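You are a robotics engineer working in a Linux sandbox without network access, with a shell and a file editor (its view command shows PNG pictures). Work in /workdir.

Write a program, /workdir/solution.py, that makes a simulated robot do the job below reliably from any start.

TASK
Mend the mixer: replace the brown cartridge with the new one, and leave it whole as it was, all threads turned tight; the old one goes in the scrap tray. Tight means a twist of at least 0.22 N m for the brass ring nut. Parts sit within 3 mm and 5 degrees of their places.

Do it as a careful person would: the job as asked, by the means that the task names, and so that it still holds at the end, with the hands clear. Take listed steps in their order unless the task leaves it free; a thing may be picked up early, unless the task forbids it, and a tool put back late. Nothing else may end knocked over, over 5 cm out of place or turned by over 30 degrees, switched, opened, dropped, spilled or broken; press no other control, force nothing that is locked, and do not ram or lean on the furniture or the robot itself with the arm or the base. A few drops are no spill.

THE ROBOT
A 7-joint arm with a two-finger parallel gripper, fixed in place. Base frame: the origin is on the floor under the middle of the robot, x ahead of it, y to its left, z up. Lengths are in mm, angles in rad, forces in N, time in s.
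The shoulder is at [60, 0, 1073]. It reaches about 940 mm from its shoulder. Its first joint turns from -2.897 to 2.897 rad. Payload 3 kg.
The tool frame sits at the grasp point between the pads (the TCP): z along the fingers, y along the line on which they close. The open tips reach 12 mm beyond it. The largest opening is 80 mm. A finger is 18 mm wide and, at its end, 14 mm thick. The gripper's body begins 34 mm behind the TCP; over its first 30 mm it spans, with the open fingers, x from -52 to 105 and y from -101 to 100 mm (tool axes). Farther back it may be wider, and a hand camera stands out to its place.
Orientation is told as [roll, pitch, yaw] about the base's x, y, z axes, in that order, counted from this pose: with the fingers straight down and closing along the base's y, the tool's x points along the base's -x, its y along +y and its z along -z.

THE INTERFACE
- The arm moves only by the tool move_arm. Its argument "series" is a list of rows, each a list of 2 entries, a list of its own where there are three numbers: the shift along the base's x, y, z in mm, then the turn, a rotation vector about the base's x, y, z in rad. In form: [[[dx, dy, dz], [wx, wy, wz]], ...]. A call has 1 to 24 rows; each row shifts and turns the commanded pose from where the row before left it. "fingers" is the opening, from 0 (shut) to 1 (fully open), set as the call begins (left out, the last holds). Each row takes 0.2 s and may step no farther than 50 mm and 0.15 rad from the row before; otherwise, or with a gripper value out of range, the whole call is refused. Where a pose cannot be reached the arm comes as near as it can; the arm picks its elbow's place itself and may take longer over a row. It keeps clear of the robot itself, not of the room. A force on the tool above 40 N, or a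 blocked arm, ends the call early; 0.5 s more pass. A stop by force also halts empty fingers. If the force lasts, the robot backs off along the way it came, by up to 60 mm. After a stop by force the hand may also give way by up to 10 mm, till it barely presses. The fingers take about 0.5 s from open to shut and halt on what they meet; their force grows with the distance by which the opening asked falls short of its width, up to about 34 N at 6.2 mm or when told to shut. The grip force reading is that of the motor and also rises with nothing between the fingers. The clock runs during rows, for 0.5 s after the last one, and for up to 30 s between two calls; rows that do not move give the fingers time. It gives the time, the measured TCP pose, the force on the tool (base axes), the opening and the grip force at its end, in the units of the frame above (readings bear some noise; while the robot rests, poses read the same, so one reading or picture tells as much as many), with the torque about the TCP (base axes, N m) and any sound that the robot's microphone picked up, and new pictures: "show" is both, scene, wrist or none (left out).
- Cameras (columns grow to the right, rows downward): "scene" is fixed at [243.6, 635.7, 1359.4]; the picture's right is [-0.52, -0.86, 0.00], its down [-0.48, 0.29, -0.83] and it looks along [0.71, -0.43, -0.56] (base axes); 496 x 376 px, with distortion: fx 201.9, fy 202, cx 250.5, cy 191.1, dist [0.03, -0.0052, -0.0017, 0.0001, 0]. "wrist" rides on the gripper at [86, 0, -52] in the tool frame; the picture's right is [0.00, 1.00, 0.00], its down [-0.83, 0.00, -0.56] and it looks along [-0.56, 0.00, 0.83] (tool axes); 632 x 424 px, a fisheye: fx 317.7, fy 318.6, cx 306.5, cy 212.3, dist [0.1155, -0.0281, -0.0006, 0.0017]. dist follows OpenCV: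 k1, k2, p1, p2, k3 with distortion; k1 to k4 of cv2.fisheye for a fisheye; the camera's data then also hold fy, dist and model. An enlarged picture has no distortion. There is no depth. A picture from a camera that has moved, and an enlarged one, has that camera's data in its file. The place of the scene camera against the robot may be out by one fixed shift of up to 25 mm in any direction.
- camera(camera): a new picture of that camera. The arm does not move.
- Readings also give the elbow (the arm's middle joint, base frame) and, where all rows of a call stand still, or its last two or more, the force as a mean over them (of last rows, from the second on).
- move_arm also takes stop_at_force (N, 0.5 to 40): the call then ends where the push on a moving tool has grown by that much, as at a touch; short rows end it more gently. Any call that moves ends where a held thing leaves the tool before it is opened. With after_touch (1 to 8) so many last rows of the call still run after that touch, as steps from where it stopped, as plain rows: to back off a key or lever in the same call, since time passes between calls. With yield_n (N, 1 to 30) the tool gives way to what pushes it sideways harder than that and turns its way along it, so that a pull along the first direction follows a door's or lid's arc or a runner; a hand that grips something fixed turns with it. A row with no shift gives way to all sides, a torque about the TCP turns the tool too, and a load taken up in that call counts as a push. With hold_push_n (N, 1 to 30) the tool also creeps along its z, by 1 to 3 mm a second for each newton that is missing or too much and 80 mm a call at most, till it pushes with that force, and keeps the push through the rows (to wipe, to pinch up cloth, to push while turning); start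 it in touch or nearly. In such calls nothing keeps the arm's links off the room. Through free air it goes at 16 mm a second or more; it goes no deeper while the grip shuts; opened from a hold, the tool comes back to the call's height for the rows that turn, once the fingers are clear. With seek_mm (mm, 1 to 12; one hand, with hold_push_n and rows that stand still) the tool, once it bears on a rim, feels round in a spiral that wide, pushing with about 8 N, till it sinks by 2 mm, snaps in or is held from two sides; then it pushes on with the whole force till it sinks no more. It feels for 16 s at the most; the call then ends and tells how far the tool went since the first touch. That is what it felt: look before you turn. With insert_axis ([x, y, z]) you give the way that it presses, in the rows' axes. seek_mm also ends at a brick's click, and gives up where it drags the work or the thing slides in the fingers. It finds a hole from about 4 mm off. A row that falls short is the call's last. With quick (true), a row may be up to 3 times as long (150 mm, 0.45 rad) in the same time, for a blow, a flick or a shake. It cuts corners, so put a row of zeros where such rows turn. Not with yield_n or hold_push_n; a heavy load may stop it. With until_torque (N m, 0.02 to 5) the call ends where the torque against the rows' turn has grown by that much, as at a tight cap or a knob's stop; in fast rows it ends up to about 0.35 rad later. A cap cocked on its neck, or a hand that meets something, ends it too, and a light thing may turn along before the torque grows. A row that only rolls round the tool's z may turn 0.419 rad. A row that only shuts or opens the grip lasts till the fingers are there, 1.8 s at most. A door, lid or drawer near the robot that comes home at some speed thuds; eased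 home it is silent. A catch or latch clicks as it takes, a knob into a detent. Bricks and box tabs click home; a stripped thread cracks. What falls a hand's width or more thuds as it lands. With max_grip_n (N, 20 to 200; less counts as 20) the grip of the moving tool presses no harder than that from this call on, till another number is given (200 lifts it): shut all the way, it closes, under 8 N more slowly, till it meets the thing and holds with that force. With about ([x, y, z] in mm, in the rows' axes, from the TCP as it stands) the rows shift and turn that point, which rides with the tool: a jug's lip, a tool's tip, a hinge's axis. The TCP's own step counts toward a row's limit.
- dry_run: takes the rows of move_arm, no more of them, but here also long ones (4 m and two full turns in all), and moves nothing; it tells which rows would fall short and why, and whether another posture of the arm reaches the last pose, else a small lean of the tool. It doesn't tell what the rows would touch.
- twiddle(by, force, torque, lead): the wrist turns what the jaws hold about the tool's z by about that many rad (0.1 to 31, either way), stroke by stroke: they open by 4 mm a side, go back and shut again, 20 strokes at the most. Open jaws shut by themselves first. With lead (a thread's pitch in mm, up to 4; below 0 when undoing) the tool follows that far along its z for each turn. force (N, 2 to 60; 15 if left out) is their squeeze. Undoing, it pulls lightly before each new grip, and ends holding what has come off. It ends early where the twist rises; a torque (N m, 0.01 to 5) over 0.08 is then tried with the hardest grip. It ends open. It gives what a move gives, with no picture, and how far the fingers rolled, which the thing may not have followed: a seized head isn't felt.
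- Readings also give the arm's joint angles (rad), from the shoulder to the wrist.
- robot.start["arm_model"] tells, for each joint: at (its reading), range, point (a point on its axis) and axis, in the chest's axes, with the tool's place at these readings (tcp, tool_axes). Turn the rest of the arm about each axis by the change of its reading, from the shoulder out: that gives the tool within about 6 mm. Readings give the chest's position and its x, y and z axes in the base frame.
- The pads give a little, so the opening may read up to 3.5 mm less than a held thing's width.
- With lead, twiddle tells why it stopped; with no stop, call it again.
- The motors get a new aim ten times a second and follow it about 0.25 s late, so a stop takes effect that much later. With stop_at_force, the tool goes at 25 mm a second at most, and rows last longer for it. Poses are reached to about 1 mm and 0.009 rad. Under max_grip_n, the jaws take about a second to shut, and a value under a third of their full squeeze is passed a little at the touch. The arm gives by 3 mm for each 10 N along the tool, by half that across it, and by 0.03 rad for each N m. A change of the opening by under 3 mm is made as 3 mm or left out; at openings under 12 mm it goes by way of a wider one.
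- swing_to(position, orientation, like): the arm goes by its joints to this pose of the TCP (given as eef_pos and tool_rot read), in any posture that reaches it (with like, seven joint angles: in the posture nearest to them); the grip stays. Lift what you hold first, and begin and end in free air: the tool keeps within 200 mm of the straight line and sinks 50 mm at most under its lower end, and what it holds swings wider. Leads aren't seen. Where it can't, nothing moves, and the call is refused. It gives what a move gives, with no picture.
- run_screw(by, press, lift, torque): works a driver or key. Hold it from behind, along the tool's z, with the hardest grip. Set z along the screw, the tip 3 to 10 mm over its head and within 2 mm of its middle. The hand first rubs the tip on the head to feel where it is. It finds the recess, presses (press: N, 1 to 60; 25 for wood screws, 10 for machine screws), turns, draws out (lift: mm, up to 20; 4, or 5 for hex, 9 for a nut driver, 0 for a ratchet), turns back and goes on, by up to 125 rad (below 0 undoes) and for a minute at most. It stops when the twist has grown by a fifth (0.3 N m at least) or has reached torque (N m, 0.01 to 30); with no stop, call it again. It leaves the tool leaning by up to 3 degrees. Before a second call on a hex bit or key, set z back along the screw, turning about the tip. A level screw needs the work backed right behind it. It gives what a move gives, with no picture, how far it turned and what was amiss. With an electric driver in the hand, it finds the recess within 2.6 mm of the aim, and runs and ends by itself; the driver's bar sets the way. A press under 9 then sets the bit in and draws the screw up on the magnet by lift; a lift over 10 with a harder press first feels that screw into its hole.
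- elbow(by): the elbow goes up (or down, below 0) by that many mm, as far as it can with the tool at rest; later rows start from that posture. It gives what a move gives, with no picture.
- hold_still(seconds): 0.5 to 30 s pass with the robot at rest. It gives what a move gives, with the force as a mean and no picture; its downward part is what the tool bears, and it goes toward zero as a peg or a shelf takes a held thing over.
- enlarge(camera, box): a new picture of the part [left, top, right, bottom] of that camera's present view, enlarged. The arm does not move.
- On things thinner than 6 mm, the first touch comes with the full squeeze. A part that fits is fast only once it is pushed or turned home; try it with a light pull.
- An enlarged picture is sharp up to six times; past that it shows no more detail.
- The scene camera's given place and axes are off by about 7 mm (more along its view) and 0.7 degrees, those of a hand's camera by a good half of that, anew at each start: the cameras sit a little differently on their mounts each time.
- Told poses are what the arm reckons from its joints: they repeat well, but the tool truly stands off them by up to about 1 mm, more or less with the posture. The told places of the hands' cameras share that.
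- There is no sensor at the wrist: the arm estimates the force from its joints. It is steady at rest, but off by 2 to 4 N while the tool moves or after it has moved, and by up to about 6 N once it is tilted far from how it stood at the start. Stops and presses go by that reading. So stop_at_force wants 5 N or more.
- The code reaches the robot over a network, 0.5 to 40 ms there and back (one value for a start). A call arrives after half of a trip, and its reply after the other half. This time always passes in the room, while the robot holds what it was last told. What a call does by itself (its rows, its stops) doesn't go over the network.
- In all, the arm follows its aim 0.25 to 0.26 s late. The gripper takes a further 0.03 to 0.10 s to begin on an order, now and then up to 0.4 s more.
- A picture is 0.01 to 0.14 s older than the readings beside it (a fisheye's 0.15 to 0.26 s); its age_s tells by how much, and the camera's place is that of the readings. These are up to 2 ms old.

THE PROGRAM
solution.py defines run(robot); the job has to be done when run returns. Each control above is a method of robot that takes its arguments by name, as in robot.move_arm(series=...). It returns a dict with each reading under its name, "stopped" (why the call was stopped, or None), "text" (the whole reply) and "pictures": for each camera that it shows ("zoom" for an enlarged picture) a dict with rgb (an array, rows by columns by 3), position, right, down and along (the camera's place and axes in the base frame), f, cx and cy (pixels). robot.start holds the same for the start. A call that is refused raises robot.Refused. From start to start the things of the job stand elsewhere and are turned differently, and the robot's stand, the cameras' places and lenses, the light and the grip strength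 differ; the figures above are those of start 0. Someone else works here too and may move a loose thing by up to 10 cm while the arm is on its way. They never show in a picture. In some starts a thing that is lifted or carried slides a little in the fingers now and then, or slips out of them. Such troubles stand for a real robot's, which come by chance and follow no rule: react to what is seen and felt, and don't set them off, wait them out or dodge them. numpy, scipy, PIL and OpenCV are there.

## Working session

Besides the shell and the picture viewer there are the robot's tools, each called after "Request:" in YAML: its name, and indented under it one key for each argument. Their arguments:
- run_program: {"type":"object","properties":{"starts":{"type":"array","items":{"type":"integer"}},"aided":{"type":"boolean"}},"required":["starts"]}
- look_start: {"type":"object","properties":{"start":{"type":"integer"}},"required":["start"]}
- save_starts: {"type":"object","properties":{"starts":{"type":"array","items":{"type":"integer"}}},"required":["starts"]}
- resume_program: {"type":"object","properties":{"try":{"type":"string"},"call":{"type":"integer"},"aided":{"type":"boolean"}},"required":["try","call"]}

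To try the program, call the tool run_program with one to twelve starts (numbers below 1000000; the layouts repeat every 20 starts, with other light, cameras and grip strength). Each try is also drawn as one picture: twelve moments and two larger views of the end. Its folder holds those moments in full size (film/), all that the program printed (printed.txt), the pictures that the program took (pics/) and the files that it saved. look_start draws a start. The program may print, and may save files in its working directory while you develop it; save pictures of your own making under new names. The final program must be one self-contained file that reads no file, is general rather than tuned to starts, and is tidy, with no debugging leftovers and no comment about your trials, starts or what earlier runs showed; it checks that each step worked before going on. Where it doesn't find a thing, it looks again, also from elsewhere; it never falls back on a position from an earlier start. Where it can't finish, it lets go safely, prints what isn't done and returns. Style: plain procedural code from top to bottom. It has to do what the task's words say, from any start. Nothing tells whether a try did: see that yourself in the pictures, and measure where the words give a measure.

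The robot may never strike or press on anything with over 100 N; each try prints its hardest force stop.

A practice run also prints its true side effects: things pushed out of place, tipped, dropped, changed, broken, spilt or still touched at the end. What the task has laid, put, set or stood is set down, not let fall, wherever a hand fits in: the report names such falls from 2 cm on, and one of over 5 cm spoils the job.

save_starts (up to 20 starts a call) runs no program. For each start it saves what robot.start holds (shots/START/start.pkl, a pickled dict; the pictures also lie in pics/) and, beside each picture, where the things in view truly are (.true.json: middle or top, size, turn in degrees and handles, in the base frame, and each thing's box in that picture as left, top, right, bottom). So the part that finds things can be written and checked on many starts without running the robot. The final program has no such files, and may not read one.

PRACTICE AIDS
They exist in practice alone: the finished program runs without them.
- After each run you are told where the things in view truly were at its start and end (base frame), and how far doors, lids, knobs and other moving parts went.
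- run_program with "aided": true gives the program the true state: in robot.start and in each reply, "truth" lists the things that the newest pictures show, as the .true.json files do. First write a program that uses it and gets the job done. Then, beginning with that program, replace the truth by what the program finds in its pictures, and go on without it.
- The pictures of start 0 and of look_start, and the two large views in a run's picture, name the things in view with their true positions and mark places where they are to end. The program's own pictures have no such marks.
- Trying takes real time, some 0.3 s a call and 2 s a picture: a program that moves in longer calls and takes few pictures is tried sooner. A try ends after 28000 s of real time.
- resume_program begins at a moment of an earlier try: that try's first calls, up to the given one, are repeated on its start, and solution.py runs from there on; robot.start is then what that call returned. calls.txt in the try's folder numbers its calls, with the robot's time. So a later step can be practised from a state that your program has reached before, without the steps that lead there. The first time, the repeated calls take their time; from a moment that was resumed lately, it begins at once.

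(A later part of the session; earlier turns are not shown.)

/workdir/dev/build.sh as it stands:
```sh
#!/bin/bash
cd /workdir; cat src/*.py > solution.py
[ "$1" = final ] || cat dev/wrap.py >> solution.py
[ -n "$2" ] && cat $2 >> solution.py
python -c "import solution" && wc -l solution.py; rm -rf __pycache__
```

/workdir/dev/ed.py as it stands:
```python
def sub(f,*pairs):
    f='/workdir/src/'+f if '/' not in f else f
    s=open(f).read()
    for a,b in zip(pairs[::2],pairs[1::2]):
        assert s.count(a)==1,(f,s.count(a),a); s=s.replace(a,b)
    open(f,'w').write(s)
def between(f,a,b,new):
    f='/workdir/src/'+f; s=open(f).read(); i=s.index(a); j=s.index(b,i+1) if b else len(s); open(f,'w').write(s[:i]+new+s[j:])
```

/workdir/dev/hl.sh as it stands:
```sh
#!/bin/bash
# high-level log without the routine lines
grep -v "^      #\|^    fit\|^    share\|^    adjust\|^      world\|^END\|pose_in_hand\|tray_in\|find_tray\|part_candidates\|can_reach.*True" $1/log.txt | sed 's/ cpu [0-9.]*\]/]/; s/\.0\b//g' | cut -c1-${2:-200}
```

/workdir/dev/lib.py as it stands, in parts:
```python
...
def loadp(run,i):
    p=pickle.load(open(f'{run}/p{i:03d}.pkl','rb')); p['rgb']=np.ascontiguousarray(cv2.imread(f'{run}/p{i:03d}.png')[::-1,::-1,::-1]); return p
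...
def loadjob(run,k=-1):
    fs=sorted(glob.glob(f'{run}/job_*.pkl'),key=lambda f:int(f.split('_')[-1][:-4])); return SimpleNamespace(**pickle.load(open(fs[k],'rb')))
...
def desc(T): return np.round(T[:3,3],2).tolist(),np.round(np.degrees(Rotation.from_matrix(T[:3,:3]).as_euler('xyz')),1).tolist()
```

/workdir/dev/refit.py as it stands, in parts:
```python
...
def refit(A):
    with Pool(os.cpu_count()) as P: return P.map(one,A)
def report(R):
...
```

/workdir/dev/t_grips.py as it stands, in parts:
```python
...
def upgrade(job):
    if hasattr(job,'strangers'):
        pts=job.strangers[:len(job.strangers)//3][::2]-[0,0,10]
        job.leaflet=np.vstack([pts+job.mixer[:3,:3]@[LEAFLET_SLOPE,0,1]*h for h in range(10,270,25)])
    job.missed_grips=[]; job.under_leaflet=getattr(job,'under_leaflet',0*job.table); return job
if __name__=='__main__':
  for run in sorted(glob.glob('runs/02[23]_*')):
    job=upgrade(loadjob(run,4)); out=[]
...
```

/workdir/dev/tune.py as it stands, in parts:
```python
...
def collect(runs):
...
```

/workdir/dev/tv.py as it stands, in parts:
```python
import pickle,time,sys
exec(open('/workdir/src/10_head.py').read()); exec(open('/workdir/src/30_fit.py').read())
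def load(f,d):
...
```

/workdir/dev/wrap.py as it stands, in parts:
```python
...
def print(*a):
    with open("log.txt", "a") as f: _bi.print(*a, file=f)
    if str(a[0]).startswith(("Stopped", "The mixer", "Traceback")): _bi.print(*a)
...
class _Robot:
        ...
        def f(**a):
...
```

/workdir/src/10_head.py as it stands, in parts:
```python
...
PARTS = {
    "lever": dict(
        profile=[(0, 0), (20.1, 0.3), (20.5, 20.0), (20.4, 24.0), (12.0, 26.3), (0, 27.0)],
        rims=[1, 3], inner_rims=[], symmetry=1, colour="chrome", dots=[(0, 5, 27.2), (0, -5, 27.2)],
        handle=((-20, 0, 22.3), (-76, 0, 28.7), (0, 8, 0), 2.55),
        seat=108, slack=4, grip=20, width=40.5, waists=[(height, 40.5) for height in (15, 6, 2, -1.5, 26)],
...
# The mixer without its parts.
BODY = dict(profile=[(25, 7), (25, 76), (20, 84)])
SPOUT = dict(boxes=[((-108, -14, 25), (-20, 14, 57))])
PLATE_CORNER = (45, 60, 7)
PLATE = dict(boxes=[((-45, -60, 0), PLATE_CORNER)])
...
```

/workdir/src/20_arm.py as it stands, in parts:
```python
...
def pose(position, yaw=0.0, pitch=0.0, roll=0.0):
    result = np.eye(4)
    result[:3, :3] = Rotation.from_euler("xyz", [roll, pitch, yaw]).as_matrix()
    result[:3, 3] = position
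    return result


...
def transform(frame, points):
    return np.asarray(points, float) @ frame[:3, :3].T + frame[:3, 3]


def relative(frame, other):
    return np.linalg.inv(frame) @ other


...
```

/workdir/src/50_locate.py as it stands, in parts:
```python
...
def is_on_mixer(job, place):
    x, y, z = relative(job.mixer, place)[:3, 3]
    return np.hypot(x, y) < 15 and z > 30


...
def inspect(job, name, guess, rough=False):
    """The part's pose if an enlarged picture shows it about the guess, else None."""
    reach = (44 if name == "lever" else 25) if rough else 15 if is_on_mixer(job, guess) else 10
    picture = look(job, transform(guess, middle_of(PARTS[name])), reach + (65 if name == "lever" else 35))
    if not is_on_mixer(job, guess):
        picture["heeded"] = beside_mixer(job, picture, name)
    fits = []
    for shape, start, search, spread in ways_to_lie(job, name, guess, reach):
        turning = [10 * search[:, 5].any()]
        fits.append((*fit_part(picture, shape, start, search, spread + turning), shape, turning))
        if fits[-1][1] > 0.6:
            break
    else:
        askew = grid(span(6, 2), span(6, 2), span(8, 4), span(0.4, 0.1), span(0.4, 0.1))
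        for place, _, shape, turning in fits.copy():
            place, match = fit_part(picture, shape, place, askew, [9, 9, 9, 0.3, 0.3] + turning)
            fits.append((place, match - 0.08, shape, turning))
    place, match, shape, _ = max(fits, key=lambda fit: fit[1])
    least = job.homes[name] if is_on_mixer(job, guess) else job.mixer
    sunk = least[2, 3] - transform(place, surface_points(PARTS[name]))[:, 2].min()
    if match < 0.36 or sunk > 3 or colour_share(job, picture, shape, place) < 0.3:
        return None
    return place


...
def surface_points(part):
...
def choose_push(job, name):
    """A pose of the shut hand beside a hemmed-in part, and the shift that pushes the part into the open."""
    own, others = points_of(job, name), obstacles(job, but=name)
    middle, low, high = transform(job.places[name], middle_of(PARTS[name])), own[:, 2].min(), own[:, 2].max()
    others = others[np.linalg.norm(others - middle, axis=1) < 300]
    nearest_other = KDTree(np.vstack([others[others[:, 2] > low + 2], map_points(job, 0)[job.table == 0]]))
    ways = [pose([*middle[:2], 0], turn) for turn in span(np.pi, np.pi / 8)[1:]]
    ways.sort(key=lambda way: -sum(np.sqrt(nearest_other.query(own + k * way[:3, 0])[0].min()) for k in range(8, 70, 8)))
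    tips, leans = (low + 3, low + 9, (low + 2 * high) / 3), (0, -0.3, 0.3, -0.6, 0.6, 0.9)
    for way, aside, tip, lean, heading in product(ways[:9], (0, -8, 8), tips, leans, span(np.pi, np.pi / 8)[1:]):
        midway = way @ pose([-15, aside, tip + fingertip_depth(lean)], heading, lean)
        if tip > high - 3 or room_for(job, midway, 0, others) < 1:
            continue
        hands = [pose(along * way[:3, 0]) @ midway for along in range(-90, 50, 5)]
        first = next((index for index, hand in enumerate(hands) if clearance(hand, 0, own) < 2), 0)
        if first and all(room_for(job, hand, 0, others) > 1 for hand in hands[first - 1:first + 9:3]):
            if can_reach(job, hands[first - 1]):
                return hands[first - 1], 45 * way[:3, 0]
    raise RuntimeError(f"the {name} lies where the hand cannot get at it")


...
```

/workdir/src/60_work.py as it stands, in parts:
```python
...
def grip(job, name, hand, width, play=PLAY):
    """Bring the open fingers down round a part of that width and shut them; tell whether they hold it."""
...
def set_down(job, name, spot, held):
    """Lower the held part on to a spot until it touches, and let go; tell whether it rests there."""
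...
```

```bash
cd /workdir && python - <<'EOF'
import sys; sys.path.insert(0,'dev')
from ed import *
sub('10_head.py','PLATE_CORNER = (45, 60, 7)','PLATE_CORNER = (45, 60, 6)','profile=[(25, 7), (25, 76), (20, 84)]','profile=[(25, 6), (25, 76), (20, 84)]')
sub('50_locate.py','(low + 3, low + 9, (low + 2 * high) / 3)','(low + 3, low + 7.5, (low + 2 * high) / 3)','tip > high - 3','tip > high - 2')
EOF
(OMP_NUM_THREADS=1 python dev/t_plan.py | grep "^ring" > /tmp/a.txt &) ; cat > dev/t_inspect2.py <<'EOF'
exec(open("/workdir/dev/t_map.py").read().rsplit("\nif __name__",1)[0])
# re-run inspect on the pictures of a run with the logged guesses; usage: run name [ids]
_fit=fit_part; REC=[]
def fit_part(*a):
    r=_fit(*a); REC.append(r); return r
_sh=colour_share; SH=[]
def colour_share(*a):
    r=_sh(*a); SH.append(round(float(r),2)); return r
run=sys.argv[1]; want=set(map(int,sys.argv[3:])); L=open(run+'/log.txt').read()
jobs=sorted(int(f.split('_')[-1][:-4]) for f in glob.glob(run+'/job_*.pkl'))
for m in re.finditer(r'\n  inspect\(([a-z ]+), <(\[.*?\]) (\[.*?\])>(, True|, False|)\) -> (\S+).*?(TRUE.*)? \[#(\d+) ',L):
    name,i=m.group(1),int(m.group(7))
    if name!=sys.argv[2] and sys.argv[2]!='all' or want and i not in want: continue
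    job=upgrade(loadjob(run,max(sum(j<i for j in jobs)-1,0)))
    g=job.mixer@pose(eval(m.group(2)),*np.radians(eval(m.group(3)))[::-1]); p=loadp(run,i); look=lambda *a: p; REC.clear(); SH.clear(); t=time.time()
    r=inspect(job,name,g,'True' in m.group(4))
    print(i,name,np.round(eval(m.group(2)))[:2],'old',m.group(5)!='None','new',[round(float(x[1]),2) for x in REC],SH,r is not None and desc(relative(job.mixer,r)),round(time.time()-t),flush=True)
EOF
OMP_NUM_THREADS=1 python dev/t_inspect2.py runs/028_start50 lever 43 45 60 82 86 92 96 98 106 114 130 134 137 139 159 181 183 185 187 189; cat /tmp/a.txt
```

```text
43 lever [-52. -46.] old True new [0.49, 0.82] [1.0] ([-79.3, -89.51, 26.97], [180.0, 3.4, -14.6]) 4
45 lever [-79. -90.] old True new [0.36, 0.75] [1.0] ([-79.47, -89.38, 26.97], [180.0, 3.4, -14.8]) 2
60 lever [  0. 240.] old True new [0.32, 0.61] [1.0] ([1.41, 239.88, 26.97], [180.0, 3.4, 9.2]) 2
82 lever [  0. 238.] old False new [0.18, 0.16, 0.39, 0.24, 0.19, 0.22, 0.23, 0.58, 0.36, 0.22] [] False 8
86 lever [ -3. 223.] old False new [0.19, 0.22, 0.61] [1.0] ([-4.47, 240.04, 19.85], [86.5, -8.0, 5.3]) 6
92 lever [-49. 211.] old False new [0.18, 0.22, 0.6] [1.0] ([-4.25, 239.75, 19.85], [86.5, -8.0, 5.4]) 5
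96 lever [ -6. 247.] old False new [0.21, 0.22, 0.46, 0.28, 0.2, 0.24, 0.34, 0.57, 0.35, 0.22] [] False 13
98 lever [50. 45.] old True new [0.17, 0.19, 0.23, 0.26, 0.16, 0.22, 0.29, 0.2, 0.28, 0.23] [] False 13
106 lever [-48.  18.] old True new [0.18, 0.22, 0.28, 0.22, 0.17, 0.2, 0.26, 0.29, 0.24, 0.21] [] False 13
114 lever [119.  85.] old True new [0.24, 0.31, 0.27, 0.26, 0.23, 0.24, 0.36, 0.22, 0.24, 0.24] [] False 13
130 lever [54. 20.] old True new [0.14, 0.19, 0.25, 0.24, 0.14, 0.21, 0.26, 0.3, 0.27, 0.17] [] False 13
134 lever [ 21. -23.] old True new [0.18, 0.22, 0.22, 0.24, 0.18, 0.22, 0.31, 0.26, 0.37, 0.2] [] False 8
137 lever [ 54. -22.] old True new [0.15, 0.2, 0.26, 0.28, 0.15, 0.18, 0.29, 0.3, 0.3, 0.17] [] False 13
139 lever [ 20. -42.] old True new [0.17, 0.25, 0.28, 0.22, 0.13, 0.19, 0.35, 0.31, 0.37, 0.2] [] False 7
159 lever [33. 26.] old True new [0.17, 0.18, 0.29, 0.25, 0.16, 0.21, 0.27, 0.2, 0.29, 0.2] [] False 13
181 lever [ -4. 214.] old True new [0.18, 0.23, 0.58, 0.33, 0.21, 0.25, 0.26, 0.63, 0.36, 0.22] [1.0] ([-4.11, 240.14, 19.85], [86.5, -8.0, 5.1]) 13
183 lever [ -4. 241.] old False new [0.17, 0.21, 0.52, 0.32, 0.22, 0.23, 0.25, 0.58, 0.42, 0.24] [1.0] ([-4.52, 240.56, 19.85], [86.5, -8.0, 6.2]) 8
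185 lever [ -4. 241.] old False new [0.21, 0.21, 0.44, 0.32, 0.19, 0.22, 0.31, 0.55, 0.41, 0.19] [1.0] ([-4.22, 240.38, 19.74], [88.7, -6.3, 5.3]) 8
187 lever [ 158. -171.] old True new [0.18, 0.27, 0.25, 0.32, 0.24, 0.29, 0.34, 0.26, 0.3, 0.31] [] False 14
189 lever [ 183. -178.] old True new [0.2, 0.36, 0.24, 0.39, 0.21, 0.25, 0.4, 0.43, 0.47, 0.25] [] False 7
ring (-110, -27) 1.6 0   ('push', [-129, -2, 18, -34, 0], array([ 17., -42.,   0.])) 0.8
ring (-40, -34) None 0   NONE 3.9
ring (-71, 49) None 0  ('lean', [-71, 49, 17, 43, 135], 32.7, 0.0) None 0.9
ring (-60, 10) None 0   NONE 3.6
ring (-95, 0) None 0   NONE 3.6
ring (-70, 32) None 0   ('push', [-35, 40, 23, -34, -68], array([-45.,   0.,   0.])) 2.0
ring (-130, 0) None 0  ('lean', [-130, 0, 17, -26, -6], 32.7, 0.0) None 0.9
ring (0, 45) None 0  ('lean', [0, 45, 24, 52, 90], 32.7, 0.0) None 0.9
ring (0, 78) None 0  ('lean', [0, 78, 16, -9, -90], 32.7, 0.0) None 0.9
ring (63, 0) None 0   NONE 4.1
```

```bash
cd /workdir && python - <<'EOF'
import sys; sys.path.insert(0,'dev')
from ed import *
sub('50_locate.py','''    place, match, shape, _ = max(fits, key=lambda fit: fit[1])
    least = job.homes[name] if is_on_mixer(job, guess) else job.mixer
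    sunk = least[2, 3] - transform(place, surface_points(PARTS[name]))[:, 2].min()
    if match < 0.36 or sunk > 3 or colour_share(job, picture, shape, place) < 0.3:
        return None
    return place
''','''    floor = (job.homes[name] if is_on_mixer(job, guess) else job.mixer)[2, 3]
    for place, match, shape, _ in sorted(fits, key=lambda fit: -fit[1]):
        if transform(place, surface_points(PARTS[name]))[:, 2].min() > floor - 3:
            return place if match > 0.36 and colour_share(job, picture, shape, place) > 0.3 else None
    return None
''','(0, -8, 8), tips','(0, -7, 7, -14, 14), tips')
EOF
(OMP_NUM_THREADS=1 python dev/t_plan.py | grep "^ring" > /tmp/a.txt &) ; OMP_NUM_THREADS=1 python dev/t_inspect2.py runs/028_start50 lever 82 96 134 187 189; cat /tmp/a.txt;  cat dev/refit.py
```

```text
82 lever [  0. 238.] old False new [0.18, 0.16, 0.39, 0.24, 0.19, 0.22, 0.23, 0.58, 0.36, 0.22] [1.0] ([-4.39, 240.3, 19.85], [86.5, -8.0, 5.2]) 8
96 lever [ -6. 247.] old False new [0.21, 0.22, 0.46, 0.28, 0.2, 0.24, 0.34, 0.57, 0.35, 0.22] [1.0] ([-4.13, 239.54, 19.85], [86.5, -8.0, 5.0]) 15
134 lever [ 21. -23.] old True new [0.18, 0.22, 0.22, 0.24, 0.18, 0.22, 0.31, 0.26, 0.37, 0.2] [] False 9
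187 lever [ 158. -171.] old True new [0.18, 0.27, 0.25, 0.32, 0.24, 0.29, 0.34, 0.26, 0.3, 0.31] [] False 16
189 lever [ 183. -178.] old True new [0.2, 0.36, 0.24, 0.39, 0.21, 0.25, 0.4, 0.43, 0.47, 0.25] [0.98] ([182.13, -177.87, 19.85], [-86.5, -8.0, -172.6]) 8
exec(open('/workdir/dev/tune.py').read().split("if __name__")[0])
from multiprocessing import Pool
NAMES={"lever":"chrome lever","dome":"chrome dome","ring":"red limit ring","nut":"brass ring nut","old cartridge":"brown cartridge","new cartridge":"cartridge"}
def one(f):
    cv2.setNumThreads(1)
    p=loadp(f['run'],f['id']); part=dict(PARTS[f['name']],boxes=[])
    if f['kind']=='mixer' and 'cartridge' in f['name']: part=dict(part,profile=[(0,26),(17.5,26)]+part['profile'][4:],rims=[2,3,5,6])
    s=f['search'].astype(float) if f['search'] is not None else grid(span(3,1),span(3,1))
    T,m=fit_part(p,part,f['guess'] if f['search'] is not None else f['place'],s,f['spread'])
    t=p['truth'].get(NAMES[f['name']]); err=None
    if t:
        c=np.array([*t['centre'][:2],t['foot_top_z'][0]],float); yaw=np.radians(t['yaw']+90)
        c[:2]+={"lever":28.3,"old cartridge":-1.5,"new cartridge":-1.5}.get(f['name'],0)*np.array([np.cos(yaw),np.sin(yaw)])
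        err=np.r_[(T[:3,3]-c)@f['mixer'][:3,:3],np.degrees(wrap(yaw_of(T)-yaw,2*np.pi/(PARTS[f['name']]['symmetry'] or 1e9)))]
    return dict(f,place=T,match=m,rel=relative(f['mixer'],T),err=err,old=f['match'])
def refit(A):
    with Pool(os.cpu_count()) as P: return P.map(one,A)
def report(R):
    for name in PARTS:
        for kind in ('mixer','hand','bench'):
            r=[f for f in R if f['name']==name and f['kind']==kind and f['err'] is not None and np.linalg.norm(f['err'][:3])<6]
            if r:
                e=np.array([f['err'] for f in r]); m=np.array([f['match'] for f in r]); pit=[desc(f['rel'])[1][1] for f in r]
                print(f"{name:14s}{kind:6s} n{len(r):3d} err",e.mean(0).round(2),e.std(0).round(2),'pitch',np.mean(pit).round(2),'match',m.min().round(2),m.mean().round(2),'was',np.mean([f['old'] for f in r]).round(2))
    for f in R:
        if f['err'] is None or np.linalg.norm(f['err'][:3])>=6: print('  off',f['run'][5:],f['id'],f['name'],f['kind'],desc(f['rel'])[0],round(f['match'],2))
if __name__=='__main__':
    R=refit(collect(sorted(sum((glob.glob(a) for a in sys.argv[1:]),[])))); report(R); pickle.dump(R,open('/tmp/R.pkl','wb'))
```

```bash
cd /workdir && cat /tmp/a.txt | head -3; cat > /tmp/r.py <<'EOF'
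exec(open('/workdir/dev/refit.py').read().rsplit("if __name__",1)[0])
A=[f for f in collect(sorted(glob.glob('runs/023_*'))) if f['name']=='lever']
R=refit(A); report(R)
for kind in ('hand','mixer','bench'):
    d=np.array([np.r_[relative(a['place'],r['place'])[:3,3],np.degrees(Rotation.from_matrix(relative(a['place'],r['place'])[:3,:3]).as_euler('xyz'))] for a,r in zip(A,R) if a['kind']==kind]); print(kind,'new-old',d.mean(0).round(2),d.std(0).round(2))
EOF
OMP_NUM_THREADS=1 python /tmp/r.py
```

```text
lever         mixer  n 12 err [-0.49 -0.13  0.02 -0.02] [0.55 0.74 0.35 0.4 ] pitch 0.38 match 0.55 0.62 was 0.59
lever         hand   n 27 err [ 0.68 -0.11  0.04 -0.36] [0.86 0.68 0.49 0.53] pitch -0.91 match 0.43 0.5 was 0.47
lever         bench  n 12 err [-0.23 -0.17 -0.03 -0.19] [0.71 0.71 0.38 0.28] pitch 0.0 match 0.66 0.7 was 0.63
hand new-old [ 0.23  0.01 -0.02 -0.   -0.37 -0.38] [0.72 0.03 0.2  0.08 0.82 0.9 ]
mixer new-old [-0.19 -0.02  0.06 -0.    0.47  0.44] [0.18 0.03 0.19 0.04 0.2  0.49]
bench new-old [-0.   -0.01  0.    0.    0.    0.57] [0.02 0.01 0.   0.   0.   0.35]
```

```bash
cd /workdir && cat > /tmp/r.py <<'EOF'
exec(open('/workdir/dev/refit.py').read().rsplit("if __name__",1)[0])
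A=[f for f in collect(sorted(glob.glob('runs/02[23]_*'))) if f['name']=='lever' and f['kind']=='hand']
def stats(tag,R):
    T=[relative(loadp(f['run'],f['id'])['hand'],f['place']) for f in R]
    d=np.array([np.r_[t[:3,3],np.degrees(Rotation.from_matrix(t[:3,:3]).as_euler('xyz'))] for t in T]); print(tag,'in hand',d.mean(0).round(2),d.std(0).round(2),np.mean([f['match'] for f in R]).round(2),flush=True)
stats('old',A)
for h in (((-20, 0, 22.3), (-76, 0, 28.7), (0, 8, 0), 2.55),((-20, 0, 22.5), (-76, 0, 29.2), (0, 7.6, 0), 2.5),((-20, 0, 22.3), (-76, 0, 28.7), (0, 8.5, 0), 2.55)):
    PARTS['lever']['handle']=h; R=refit(A); stats(h,R); report(R)
EOF
OMP_NUM_THREADS=1 python /tmp/r.py
```

```text
old in hand [ 6.800e-01 -9.000e-02 -2.048e+01  2.000e-02 -6.200e-01  2.500e-01] [0.84 0.32 1.84 0.2  0.73 0.9 ] 0.47
((-20, 0, 22.3), (-76, 0, 28.7), (0, 8, 0), 2.55) in hand [ 9.200e-01 -8.000e-02 -2.052e+01  2.000e-02 -1.000e+00 -2.000e-01] [0.78 0.32 1.75 0.21 0.61 0.65] 0.5
lever         hand   n 41 err [ 0.82 -0.05  0.1  -0.48] [0.76 0.68 0.81 0.54] pitch -1.02 match 0.43 0.5 was 0.47
((-20, 0, 22.5), (-76, 0, 29.2), (0, 7.6, 0), 2.5) in hand [  0.28  -0.08 -20.36   0.04  -0.23   0.07] [0.7  0.32 1.69 0.17 0.63 0.82] 0.47
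lever         hand   n 41 err [ 0.18 -0.05  0.26 -0.21] [0.83 0.68 0.82 0.66] pitch -0.27 match 0.42 0.47 was 0.47
((-20, 0, 22.3), (-76, 0, 28.7), (0, 8.5, 0), 2.55) in hand [  0.35  -0.07 -20.4    0.05  -0.25   0.32] [0.66 0.32 1.83 0.2  0.51 0.59] 0.54
lever         hand   n 41 err [ 0.25 -0.04  0.22  0.04] [0.63 0.68 0.8  0.25] pitch -0.28 match 0.48 0.54 was 0.47
```

```bash
cd /workdir && python - <<'EOF'
import sys; sys.path.insert(0,'dev')
from ed import *
sub('10_head.py','(0, 8, 0), 2.55)','(0, 8.5, 0), 2.5)')
EOF
OMP_NUM_THREADS=1 python dev/t_inspect2.py runs/028_start50 lever 45 82 183 185; dev/build.sh dev dev/x_drop2.py
```

```text
45 lever [-79. -90.] old True new [0.36, 0.63] [1.0] ([-79.47, -89.42, 26.97], [180.0, 3.4, -14.5]) 2
82 lever [  0. 238.] old False new [0.18, 0.23, 0.39, 0.24, 0.21, 0.22, 0.25, 0.55, 0.36, 0.22] [1.0] ([-4.38, 240.3, 19.9], [86.5, -8.0, 5.1]) 8
183 lever [ -4. 241.] old False new [0.17, 0.18, 0.54, 0.31, 0.22, 0.22, 0.27, 0.38, 0.42, 0.22] [1.0] ([-4.26, 240.6, 19.9], [86.5, -8.0, 5.4]) 8
185 lever [ -4. 241.] old False new [0.21, 0.22, 0.48, 0.32, 0.18, 0.24, 0.31, 0.55, 0.41, 0.21] [1.0] ([-4.16, 239.98, 19.9], [86.5, -8.0, 5.2]) 8
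1381 solution.py
```

Request:
run_program:
  starts: [47,48,49,50]
  aided: true

```text
start 47: the program ran to its end; ended at 694 s after 337 calls; force stops 0; side effects: none; picture: runs/029_start47/film.png
truly, at the start (base frame, mm): cartridge middle [511.0, 275.0, 774.0], turned 14.0 degrees; chrome dome middle [655.0, 302.0, 830.0], turned -45.0 degrees; chrome lever middle [636.0, 282.0, 864.0], turned -45.0 degrees; scrap tray top [684.0, 165.0, 744.0], turned -80.0 degrees
truly, at the end (base frame, mm): cartridge middle [511.0, 275.0, 774.0], turned 14.0 degrees; red limit ring middle [608.0, 167.0, 745.0], turned -123.0 degrees; brass ring nut middle [555.0, 517.0, 748.0], turned -93.0 degrees; chrome dome middle [486.0, 449.0, 756.0], turned -45.0 degrees; chrome lever middle [592.0, 418.0, 756.0], turned 49.0 degrees; brown cartridge middle [396.0, 449.0, 774.0], turned 131.0 degrees; scrap tray top [685.0, 162.0, 744.0], turned -81.0 degrees; scrap tray middle [685.0, 162.0, 753.0], turned -81.0 degrees
Stopped because the old cartridge is not in the tray. Not done: scrap the old cartridge, put on the new cartridge, put on the nut, put on the ring, put on the dome, put on the lever.

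start 48: the program ran to its end; ended at 109 s after 111 calls; force stops 0; side effects: none; picture: runs/029_start48/film.png
truly, at the start (base frame, mm): cartridge middle [522.0, 395.0, 774.0], turned 125.0 degrees; chrome dome middle [655.0, 373.0, 830.0], turned -45.0 degrees; chrome lever middle [636.0, 353.0, 864.0], turned -45.0 degrees; scrap tray top [749.0, 248.0, 744.0], turned -58.0 degrees
truly, at the end (base frame, mm): 
Stopped because the dome lies where the hand cannot get at it. Not done: take off the dome, take off the ring, take off the nut, scrap the old cartridge, put on the new cartridge, put on the nut, put on the ring, put on the dome, put on the lever.

start 49: the program ran to its end; ended at 1006 s after 524 calls; force stops 1, the hardest at 53 N; side effects: none; picture: runs/029_start49/film.png
truly, at the start (base frame, mm): cartridge middle [498.0, 403.0, 774.0], turned -18.0 degrees; chrome dome middle [691.0, 267.0, 830.0], turned -45.0 degrees; chrome lever middle [671.0, 247.0, 864.0], turned -45.0 degrees; scrap tray top [793.0, 9.0, 744.0], turned -41.0 degrees
truly, at the end (base frame, mm): chrome dome middle [691.0, 267.0, 830.0], turned -45.0 degrees; chrome lever middle [671.0, 247.0, 864.0], turned -45.0 degrees; brown cartridge middle [792.0, 7.0, 778.0], turned -180.0 degrees; scrap tray top [793.0, 9.0, 744.0], turned -41.0 degrees; scrap tray middle [793.0, 9.0, 753.0], turned -41.0 degrees; tap leaflet middle [1009.0, 421.0, 873.0], turned -38.0 degrees
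The mixer is mended and the old cartridge is in the scrap tray.

start 50: the program ran to its end; ended at 621 s after 256 calls; force stops 0; side effects: none; picture: runs/029_start50/film.png
truly, at the start (base frame, mm): cartridge middle [472.0, 125.0, 774.0], turned -96.0 degrees; chrome dome middle [627.0, -150.0, 830.0], turned -90.0 degrees; chrome lever middle [599.0, -150.0, 864.0], turned -90.0 degrees; scrap tray top [611.0, -376.0, 744.0], turned -85.0 degrees; scrap tray middle [611.0, -376.0, 753.0], turned -85.0 degrees
truly, at the end (base frame, mm): cartridge middle [472.0, 125.0, 774.0], turned -96.0 degrees; red limit ring middle [627.0, -150.0, 837.0], turned -90.0 degrees; brass ring nut middle [627.0, -150.0, 824.0], turned -90.0 degrees; chrome dome middle [627.0, -150.0, 830.0], turned -90.0 degrees; chrome lever middle [587.0, 15.0, 751.0], turned -84.0 degrees; brown cartridge middle [628.0, -150.0, 832.0], turned -90.0 degrees; scrap tray top [611.0, -376.0, 744.0], turned -85.0 degrees; tap leaflet middle [873.0, -243.0, 873.0], turned -83.0 degrees; scrap tray middle [611.0, -376.0, 753.0], turned -85.0 degrees
Stopped because the lever does not come off. Not done: take off the lever, take off the dome, take off the ring, take off the nut, scrap the old cartridge, put on the new cartridge, put on the nut, put on the ring, put on the dome, put on the lever.
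```

```bash
cd /workdir && cat > dev/hs.sh <<'EOF'
#!/bin/bash
# short log: events, locates, plans
dev/hl.sh $1 400 | awk '/EVENT|choose_leaning|choose_push|locate|=====|dry|  grip.*False|set_down.*False|Stopped|Trace|Error/' | sed -E 's/([0-9])\.[0-9]+/\1/g; s/, / /g; s/^ +//' | cut -c1-${2:-130}
EOF
chmod +x dev/hs.sh; for s in 47 48 50; do echo "### $s"; dev/hs.sh runs/029_start$s | awk '/EVENT/{f=1} f' | head -42; done
```

```text
### 47
EVENT 40 DROP left the tool lever [-84. -45.] 74
locate(lever) -> <[-118 -40 7] [0 -22 -10]> TRUE [-122 -38 -23] yaw -11 tilt 24 [#45]
choose_leaning_grip(lever) -> (<[-128 -38 31] [0 -0 -11]> 40) [#46]
locate(lever) -> <[32 144 0] [0 0 84]> TRUE [31 145 -0] yaw 85 tilt 0 [#63]
===== take_off dome
===== take_off ring
locate(ring) -> <[0 0 92] [-0 0 -0]> TRUE [-0 1 91] yaw 0 tilt 0 [#78]
EVENT 89 DROP left the tool ring [-86. -42.] 74
locate(ring) -> <[-128 -62 0] [0 0 -10]> TRUE [-129 -61 -0] yaw -78 tilt 0 [#96]
===== take_off nut
===== scrap old cartridge
EVENT 157 DROP left the tool old cartridge [-17.  46.] 102
locate(old cartridge) -> <[-4 61 20] [89 5 74]> TRUE [25 52 -4] yaw -15 tilt 90 [#167]
locate(lever) -> <[33 150 0] [0 0 89]> TRUE [32 151 -0] yaw 90 tilt 0 [#170]
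choose_leaning_grip(old cartridge) -> None [#170]
dry would fall short: row 4 (row 4: the arm is stretched; short by 0 mm and 0 rad; no clear posture reaches the last pose from her
choose_push(old cartridge) -> (<[69 34 41] [0 34 90]> [-41 -17 -0]) [#172]
locate(old cartridge) -> <[-15 83 17] [90 0 66]> TRUE [15 68 -2] yaw 157 tilt 90 [#186]
locate(lever) -> <[35 155 0] [0 0 93]> TRUE [34 156 -0] yaw 94 tilt 0 [#189]
choose_leaning_grip(old cartridge) -> None [#189]
choose_push(old cartridge) -> (<[41 38 38] [0 34 22]> [-45 0 0]) [#190]
locate(old cartridge) -> <[-15 83 17] [90 0 66]> TRUE [15 68 -2] yaw 157 tilt 90 [#201]
locate(lever) -> <[35 154 0] [0 0 93]> TRUE [34 156 -0] yaw 94 tilt 0 [#204]
choose_leaning_grip(old cartridge) -> None [#204]
choose_push(old cartridge) -> (<[37 41 38] [0 34 45]> [-45 0 0]) [#205]
locate(old cartridge) -> <[-28 106 17] [90 0 65]> TRUE [3 91 -3] yaw 156 tilt 90 [#223]
locate(lever) -> <[34 155 0] [0 0 93]> TRUE [34 156 -0] yaw 94 tilt 0 [#226]
choose_leaning_grip(old cartridge) -> None [#226]
choose_push(old cartridge) -> (<[47 59 37] [0 -17 -112]> [-41 -17 -0]) [#227]
locate(old cartridge) -> <[-41 117 17] [90 0 58]> TRUE [-11 98 -3] yaw 148 tilt 90 [#245]
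locate(lever) -> <[35 155 0] [0 0 93]> TRUE [34 156 -0] yaw 94 tilt 0 [#248]
choose_leaning_grip(old cartridge) -> None [#248]
choose_push(old cartridge) -> (<[18 66 37] [0 -17 -112]> [-45 0 0]) [#249]
locate(old cartridge) -> <[-64 134 17] [90 0 63]> TRUE [-33 117 -3] yaw 153 tilt 90 [#263]
choose_leaning_grip(old cartridge) -> None [#263]
choose_push(old cartridge) -> (<[-11 91 37] [0 -17 -112]> [-45 0 0]) [#264]
locate(old cartridge) -> <[-94 158 17] [90 0 61]> TRUE [-63 140 -3] yaw 151 tilt 90 [#278]
choose_leaning_grip(old cartridge) -> None [#278]
choose_push(old cartridge) -> (<[-37 112 37] [0 -17 -112]> [-45 0 0]) [#279]
locate(old cartridge) -> <[-119 181 17] [90 0 59]> TRUE [-89 162 -3] yaw 150 tilt 90 [#293]
choose_leaning_grip(old cartridge) -> (<[-98 169 17] [0 -35 -33]> 35) [#294]
locate(old cartridge) -> <[-41 378 17] [90 0 -161]> TRUE [-52 413 -3] yaw -71 tilt 90 [#315]
### 48
EVENT 40 DROP left the tool lever [-86.  38.] 74
locate(lever) -> <[-84 37 0] [0 0 -0]> TRUE [-85 37 -0] yaw -0 tilt 0 [#43]
===== take_off dome
EVENT 50 stopped in row 7: the held thing left the tool; the commanded pose is  <[-0 208 165] [-0 0 -0]>
locate(dome) -> <[188 115 38] [129 -10 -89]> TRUE [20 69 3] yaw -178 tilt 166 [#59]
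choose_leaning_grip(dome) -> None [#59]
dry would fall short: row 3 (row 3: the arm is stretched; short by 34 mm and 0 rad; another posture of the arm reaches the last po
dry would fall short: row 4 (row 4: the arm is stretched; short by 34 mm and 0 rad; another posture of the arm reaches the last po
dry would fall short: row 3 (row 3: the arm is stretched; short by 28 mm and 0 rad; another posture of the arm reaches the last po
dry would fall short: row 4 (row 4: the arm is stretched; short by 28 mm and 0 rad; another posture of the arm reaches the last po
dry would fall short: row 3 (row 3: the arm is stretched; short by 33 mm and 0 rad; another posture of the arm reaches the last po
dry would fall short: row 4 (row 4: the arm is stretched; short by 33 mm and 0 rad; another posture of the arm reaches the last po
dry would fall short: row 3 (row 3: the arm is stretched; short by 28 mm and 0 rad; another posture of the arm reaches the last po
dry would fall short: row 4 (row 4: the arm is stretched; short by 36 mm and 0 rad; another posture of the arm reaches the last po
dry would fall short: row 5 (row 5: the arm is stretched; short by 34 mm and 0 rad; another posture of the arm reaches the last po
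dry would fall short: row 3 (row 3: the arm is stretched; short by 32 mm and 0 rad; another posture of the arm reaches the last po
dry would fall short: row 4 5 (row 4: the arm is stretched; short by 6 mm and 0 rad; another posture of the arm reaches the last p
dry would fall short: row 3 (row 3: the arm is stretched; short by 36 mm and 0 rad; another posture of the arm reaches the last po
dry would fall short: row 4 5 (row 4: the arm is stretched; short by 8 mm and 0 rad; another posture of the arm reaches the last p
dry would fall short: row 4 (row 4: the arm is stretched; short by 36 mm and 0 rad; another posture of the arm reaches the last po
dry would fall short: row 3 (row 3: the arm is stretched; short by 33 mm and 0 rad; another posture of the arm reaches the last po
dry would fall short: row 4 (row 4: the arm is stretched; short by 33 mm and 0 rad; another posture of the arm reaches the last po
dry would fall short: row 3 (row 3: the arm is stretched; short by 32 mm and 0 rad; another posture of the arm reaches the last po
dry would fall short: row 4 5 (row 4: the arm is stretched; short by 5 mm and 0 rad; another posture of the arm reaches the last p
dry would fall short: row 3 (row 3: the arm is stretched; short by 30 mm and 0 rad; another posture of the arm reaches the last po
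dry would fall short: row 4 (row 4: the arm is stretched; short by 31 mm and 0 rad; another posture of the arm reaches the last po
dry would fall short: row 4 5 (row 4: the arm is stretched; short by 9 mm and 0 rad; another posture of the arm reaches the last p
dry would fall short: row 3 (row 3: the arm is stretched; short by 32 mm and 0 rad; another posture of the arm reaches the last po
dry would fall short: row 4 (row 4: the arm is stretched; short by 33 mm and 0 rad; another posture of the arm reaches the last po
dry would fall short: row 3 (row 3: the arm is stretched; short by 36 mm and 0 rad; another posture of the arm reaches the last po
dry would fall short: row 4 (row 4: the arm is stretched; short by 37 mm and 0 rad; another posture of the arm reaches the last po
dry would fall short: row 3 (row 3: the arm is stretched; short by 28 mm and 0 rad; another posture of the arm reaches the last po
dry would fall short: row 4 (row 4: the arm is stretched; short by 29 mm and 0 rad; another posture of the arm reaches the last po
dry would fall short: row 3 (row 3: the arm is stretched; short by 41 mm and 0 rad; another posture of the arm reaches the last po
dry would fall short: row 3 4 (row 3: the arm is stretched; short by 5 mm and 0 rad; another posture of the arm reaches the last p
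dry would fall short: row 3 (row 3: the arm is stretched; short by 24 mm and 0 rad; another posture of the arm reaches the last po
dry would fall short: row 3 (row 3: the arm is stretched; short by 30 mm and 0 rad; another posture of the arm reaches the last po
dry would fall short: row 3 (row 3: the arm is stretched; short by 24 mm and 0 rad; another posture of the arm reaches the last po
dry would fall short: row 4 (row 4: the arm is stretched; short by 36 mm and 0 rad; another posture of the arm reaches the last po
dry would fall short: row 2 3 4 (row 2: the arm is stretched; short by 5 mm and 0 rad; another posture of the arm reaches the last
dry would fall short: row 3 4 (row 3: the arm is stretched; short by 53 mm and 0 rad; another posture of the arm reaches the last 
dry would fall short: row 3 4 5 (row 3: the arm is stretched; short by 19 mm and 0 rad; another posture of the arm reaches the las
### 50
EVENT 40 DROP left the tool lever [-52. -46.] 98
locate(lever) -> <[-70 -34 27] [180 3 -14]> TRUE [-124 -21 -4] yaw 166 tilt 177 [#45]
choose_leaning_grip(lever) -> None [#45]
choose_push(lever) -> (<[-31 -41 33] [0 51 -90]> [-45 0 0]) [#46]
locate(lever) -> <[-109 -33 27] [180 3 -19]> TRUE [-163 -16 -4] yaw 162 tilt 177 [#61]
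choose_leaning_grip(lever) -> (<[-109 -33 25] [0 52 -109]> 40) [#62]
locate(lever) -> <[4 237 19] [88 -5 -173]> TRUE [22 228 -10] yaw -105 tilt 87 [#84]
choose_leaning_grip(lever) -> (<[4 243 19] [0 -17 -84]> 40) [#85]
locate(lever) -> <[-38 90 27] [180 3 -21]> TRUE [-91 110 -4] yaw 159 tilt 177 [#110]
choose_leaning_grip(lever) -> (<[-38 90 25] [0 -35 -111]> 40) [#111]
locate(lever) -> <[2 245 19] [-86 -8 -169]> TRUE [18 257 -10] yaw 122 tilt 87 [#133]
choose_leaning_grip(lever) -> (<[3 239 20] [0 -17 101]> 40) [#134]
locate(lever) -> <[33 98 27] [180 3 -154]> TRUE [84 122 -4] yaw 26 tilt 177 [#159]
choose_leaning_grip(lever) -> (<[33 98 25] [0 -35 -64]> 40) [#160]
locate(lever) -> <[-4 244 19] [86 -8 7]> TRUE [-23 251 -10] yaw 76 tilt 87 [#181]
choose_leaning_grip(lever) -> (<[-3 238 20] [-0 -17 95]> 40) [#182]
locate(lever) -> <[-36 107 27] [180 3 -27]> TRUE [-87 132 -4] yaw 153 tilt 177 [#207]
choose_leaning_grip(lever) -> (<[-36 107 25] [-0 52 62]> 40) [#208]
EVENT 216 stopped in row 7: the held thing left the tool; the commanded pose is  <[-26 128 164] [-0 0 62]>
set_down(lever <[0 238 21] [-92 0 12]> <[-1 -0 1] [-127 2 -87]>) -> False [#220]
locate(lever) -> <[-23 261 19] [86 -8 -5]> TRUE [-38 271 -10] yaw 62 tilt 87 [#230]
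choose_leaning_grip(lever) -> (<[-23 255 20] [-0 -8 84]> 40) [#231]
locate(lever) -> <[-9 169 6] [0 -20 7]> TRUE [-11 167 -22] yaw 6 tilt 24 [#254]
Stopped because the lever does not come off. Not done: take off the lever take off the dome take off the ring take off the nut scr
```

```bash
cd /workdir && awk '/\[#85 /{f=1} f{print} /\[#110 /{exit}' runs/029_start50/log.txt | grep -v "fit p\|share" | sed -E 's/, / /g; s/^ +//' | cut -c1-230 | head -40; echo; awk '/EVENT 50/{f=1} f{print} /locate\(dome/{if(f)exit}' runs/029_start48/log.txt | sed -E 's/, / /g; s/^ +//' | grep -v "^#" | cut -c1-170; grep "#4[5-9] t\|#50 t" runs/029_start48/log.txt | cut -c1-250
```

```text
can_reach(<[4.1 243.2 19.6] [0.0 -17.5 -84.3]>) -> True [#85 cpu 0.0]
choose_leaning_grip(lever) -> (<[4.1 243.2 19.6] [0.0 -17.5 -84.3]> 40.50) [#85 cpu 0.1]
#86 t192.4 d[-2.3 18.5 0.6] w-2.57  <[3.0 254.5 164.9] [0.1 -0.1 -84.5]> F [-1.3 0.6 -0.3] Tz -0.11 o 80.0 0.1  
#87 t193.9 d[0.0 0.0 0.0] w-0.00 {'fingers': 0.64} <[3.5 255.2 164.9] [0.1 -17.9 -84.2]> F [-0.7 0.1 -1.0] Tz -0.15 o 52.0 0.0  
#88 t197.1 d[-0.6 0.1 -107.1] w-0.00  <[1.8 255.1 58.1] [0.0 -17.4 -84.2]> F [-1.0 0.6 -1.4] Tz -0.09 o 52.0 0.2  
#89 t199.6 d[2.3 -11.8 -38.5] w-0.00 {'stop_at_force': 12} <[4.3 243.1 19.2] [0.0 -17.4 -84.2]> F [-0.8 1.0 -0.4] Tz -0.09 o 52.0 0.1  
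#90 t201.3 d[0 0 0] w0.00 {'fingers': 0.0 'max_grip_n': 100} <[4.3 243.1 19.3] [0.0 -17.4 -84.4]> F [-1.3 0.7 -0.3] Tz -0.05 o 40.8 31.7  
grip(lever <[4.1 243.2 19.6] [0.0 -17.5 -84.3]> 40.50 11.00) -> True [#90 cpu 0.0]
#91 t203.9 d[-0.9 9.0 28.6] w-0.00  <[3.6 251.9 48.6] [-0.0 -17.4 -84.3]> F [-1.1 0.4 -1.0] Tz -0.2 o 40.8 31.7  
#92 t205.6 d[0.0 0.0 116.8] w0.00  <[3.3 251.9 165.3] [-0.0 -17.4 -84.3]> F [-1.4 1.5 -3.3] Tz -0.11 o 40.8 32.1  
choose_spot(lever (0.91)) -> <[0.0 144.0 0.0] [0.0 0.0 -0.0]> [#92 cpu 0.0]
#93 t206.8 d[0.0 0.0 0.0] w0.00  <[3.7 252.2 166.1] [-0.1 -0.1 -84.5]> F [0.4 1.4 -0.8] Tz -0.33 o 40.7 32.1  
#94 t212.1 d[-3.2 -108.2 0.0] w3.03  <[1.6 144.7 165.1] [-0.2 0.1 89.0]> F [-1.6 0.4 -1.3] Tz -0.1 o 40.7 32.2  
#95 t214.4 d[0.0 0.0 0.0] w-0.00  <[1.1 144.5 165.5] [-0.4 52.4 89.0]> F [-2.9 0.6 -1.4] Tz 0.07 o 40.7 31.6  
#96 t216.5 d[-1.1 -0.5 -137.7] w0.00  <[0.5 143.7 28.1] [-0.2 51.9 89.5]> F [-1.6 0.3 -1.2] Tz -0.11 o 40.7 32.2  
#97 t218.6 d[-0.5 0.3 -28.3] w-0.00 {'stop_at_force': 7} <[0.1 143.9 15.2] [0.0 52.0 89.6]> F [-1.4 1.5 0.1] Tz -0.06 o 40.7 32.2 STOP stopped in row 8: the force on the tool changed by as much as was asked; the commanded pos 
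#98 t219.7 d[0 0 0] w0.00 {'fingers': 0.64} <[0.1 143.9 15.2] [0.0 52.0 89.6]> F [-1.1 1.3 -0.2] Tz -0.06 o 51.7 0.1  
#99 t221.2 d[0.2 31.5 24.6] w-0.00  <[0.1 175.1 39.5] [0.0 52.0 89.6]> F [-3.0 0.7 -2.1] Tz 0.09 o 51.7 0.0  
#100 t223.2 d[0.0 0.0 125.2] w0.00  <[-0.3 175.3 165.1] [0.1 51.9 89.8]> F [-2.6 0.6 -2.1] Tz -0.11 o 51.7 0.0  
set_down(lever <[-0.1 145.9 6.2] [18.7 -1.1 5.0]> <[5.7 0.1 -2.0] [70.8 -5.1 -87.5]>) -> True [#100 cpu 0.0]
set_right(lever) -> None [#100 cpu 0.2]
pick_up(lever) -> None [#100 cpu 0.2]
#101 t224.3 d[0 0 0] w0.00 {'fingers': 1.0} <[-0.2 175.3 165.0] [0.1 51.9 89.8]> F [-2.8 0.8 -2.1] Tz -0.13 o 79.8 0.1  
#102 t226.2 d[0.0 0.0 0.0] w0.00  <[0.7 175.9 165.8] [0.1 -0.1 89.8]> F [-1.0 0.0 -0.8] Tz -0.1 o 79.8 0.0  
#103 t229.8 d[-0.3 -29.5 0.0] w-1.56 {'fingers': 1.0} <[0.4 144.7 165.1] [0.2 0.0 -0.2]> F [-0.9 0.4 -0.5] Tz -0.11 o 79.8 0.0  
inspect(lever <[-0.1 145.9 6.2] [18.7 -1.1 5.0]> False) -> None TRUE [-91.3 110.9 -4.2] yaw 159 tilt 177 [#104 cpu 7.7]
#105 t239.2 d[-87.4 1.3 94.9] w0.00  <[-87.3 146.2 259.8] [0.1 0.1 0.2]> F [-0.4 -0.3 -0.6] Tz -0.3 o 79.8 0.0  
part_candidates(. lever) -> (<[-37.0 87.6 0.0] [0.0 0.0 -0.0]> <[-88.0 107.6 -0.0] [0.0 0.0 -0.0]>) [#106 cpu 0.0]
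#107 t242.2 d[50.3 -58.7 -94.8] w-1.17 {'fingers': 1.0} <[-37.6 87.0 164.9] [0.0 0.1 -66.9]> F [-1.9 -0.1 -0.4] Tz 0.04 o 79.8 0.0  
inspect(lever <[-37.0 87.6 0.0] [0.0 0.0 -0.0]> True) -> <[-38.7 90.1 27.0] [180.0 3.4 -20.4]> TRUE [-91.3 110.9 -4.2] yaw 159 tilt 177 [#108 cpu 3.9]
#109 t248.9 d[-1.1 3.2 0.1] w1.10  <[-37.9 91.3 164.8] [-0.2 -0.2 -4.5]> F [-1.3 0.8 0.9] Tz -0.18 o 79.8 0.0  
inspect(lever <[-38.7 90.1 27.0] [180.0 3.4 -20.4]>) -> <[-38.0 90.4 27.0] [180.0 3.4 -21.1]> TRUE [-91.3 110.9 -4.2] yaw 159 tilt 177 [#110 cpu 7.9]

EVENT 50 stopped in row 7: the held thing left the tool; the commanded pose is  <[-0.4 208.7 165.2] [-0.1 0.0 -0.3]>
park(dome 0.00) -> False [#50 cpu 0.1]
fit p053 dome <[-1.4 215.7 0.0] [0.0 0.0 -0.3]> match 0.00
fit p053 dome <[21.7 228.6 31.9] [180.0 0.0 -0.3]> match -0.00
fit p053 dome <[16.8 239.3 26.5] [90.0 0.0 5.3]> match 0.01
fit p053 dome <[30.4 201.1 33.0] [118.0 0.0 -129.1]> match 0.02
fit p053 dome <[-7.4 203.6 -6.7] [-22.9 0.0 -0.3]> match 0.00
fit p053 dome <[19.6 236.8 38.0] [161.7 -21.7 6.6]> match 0.00
fit p053 dome <[16.3 238.4 26.3] [94.3 1.1 13.9]> match 0.00
fit p053 dome <[30.5 201.1 32.9] [117.5 -0.2 -129.1]> match 0.02
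inspect(dome <[-0.4 208.7 0.0] [0.0 0.0 -0.3]> True) -> None TRUE [20.2 69.5 3.0] yaw -178 tilt 166 [#53 cpu 4.2]
part_candidates(. dome) -> (<[147.0 147.0 -0.0] [0.0 0.0 -0.0]> <[8.5 67.3 0.0] [0.0 0.0 -0.0]> <[49.0 69.0 -0.0] [0.0 0.0 -0.0]>) [#55 cpu 0.0]
fit p057 dome <[157.4 133.4 0.0] [0.0 0.0 0.0]> match 0.10
fit p057 dome <[162.3 125.3 31.9] [180.0 0.0 0.0]> match 0.11
fit p057 dome <[175.3 130.2 26.5] [90.0 0.0 -175.3]> match 0.26
fit p057 dome <[183.1 126.7 33.0] [118.0 -0.0 -85.8]> match 0.27
fit p057 dome <[156.3 127.9 10.0] [6.5 27.4 3.0]> match 0.20
fit p057 dome <[167.7 125.4 25.5] [177.6 25.9 -1.1]> match 0.20
fit p057 dome <[174.0 129.7 31.3] [92.2 1.1 -175.1]> match 0.49
fit p057 dome <[185.7 119.7 40.0] [133.2 -4.8 -85.8]> match 0.57
share 1.00
inspect(dome <[147.0 147.0 -0.0] [0.0 0.0 -0.0]> True) -> <[185.7 119.7 40.0] [133.2 -4.8 -85.8]> TRUE [20.2 69.5 3.0] yaw -178 tilt 166 [#57 cpu 5.4]
fit p059 dome <[189.8 108.9 0.0] [0.0 0.0 -85.8]> match 0.16
fit p059 dome <[183.4 129.1 31.9] [180.0 0.0 -85.8]> match 0.13
fit p059 dome <[193.9 115.3 26.5] [90.0 0.0 -92.5]> match 0.20
fit p059 dome <[187.4 117.2 33.0] [118.0 -0.0 -87.1]> match 0.32
fit p059 dome <[188.4 112.1 5.5] [-26.7 -11.2 -80.2]> match 0.29
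fit p059 dome <[188.2 129.5 34.0] [156.0 -10.4 -81.2]> match 0.30
fit p059 dome <[190.4 118.4 35.6] [132.1 -22.5 -100.1]> match 0.67
fit p059 dome <[188.2 115.6 38.9] [129.0 -10.6 -89.6]> match 0.68
share 1.00
inspect(dome <[185.7 119.7 40.0] [133.2 -4.8 -85.8]>) -> <[188.2 115.6 38.9] [129.0 -10.6 -89.6]> TRUE [20.2 69.5 3.0] yaw -178 tilt 166 [#59 cpu 5.2]
search_for(dome) -> <[188.2 115.6 38.9] [129.0 -10.6 -89.6]> [#59 cpu 10.7]
locate(dome) -> <[188.2 115.6 38.9] [129.0 -10.6 -89.6]> TRUE [20.2 69.5 3.0] yaw -178 tilt 166 [#59 cpu 14.9]
      #45 t66.3 d[0.3, 0.4, -31.4] w-0.00  <[0.5, -0.0, 133.4] [0.1, -0.0, 0.1]> F [-0.1, -0.1, 0.8] Tz 0.11 o 72.9 0.1  
      #46 t68.9 d[-0.3, -0.3, -40.4] w-0.00 {'stop_at_force': 12} <[0.4, 0.1, 93.3] [0.1, -0.0, 0.1]> F [0.4, 0.5, 0.8] Tz 0.18 o 72.9 0.1  
      #47 t70.6 d[0, 0, 0] w0.00 {'fingers': 0.0, 'max_grip_n': 100} <[0.6, -0.1, 93.5] [0.1, 0.0, -0.3]> F [0.3, 0.8, -0.1] Tz 0.23 o 51.4 39.0  
      #48 t73.1 d[0.0, 0.0, 28.0] w0.00  <[0.3, 0.5, 121.6] [0.1, 0.0, -0.4]> F [1.3, 0.4, -0.5] Tz -0.18 o 51.4 39.2  ['heard: pop']
      #49 t74.2 d[0.0, 0.0, 44.0] w0.00  <[-0.0, 0.4, 165.0] [0.1, 0.0, -0.4]> F [0.5, -0.3, -0.5] Tz -0.07 o 51.4 39.1  
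      #50 t76.1 d[-169.8, 169.6, 0.0] w0.00  <[-0.4, 208.7, 165.2] [-0.1, 0.0, -0.3]> F [1.0, 0.1, 0.3] Tz -0.11 o 0.0 20.3 STOP stopped in row 7: the held thing left the tool; the commanded pose is now the measured one ['heard: thud']
```

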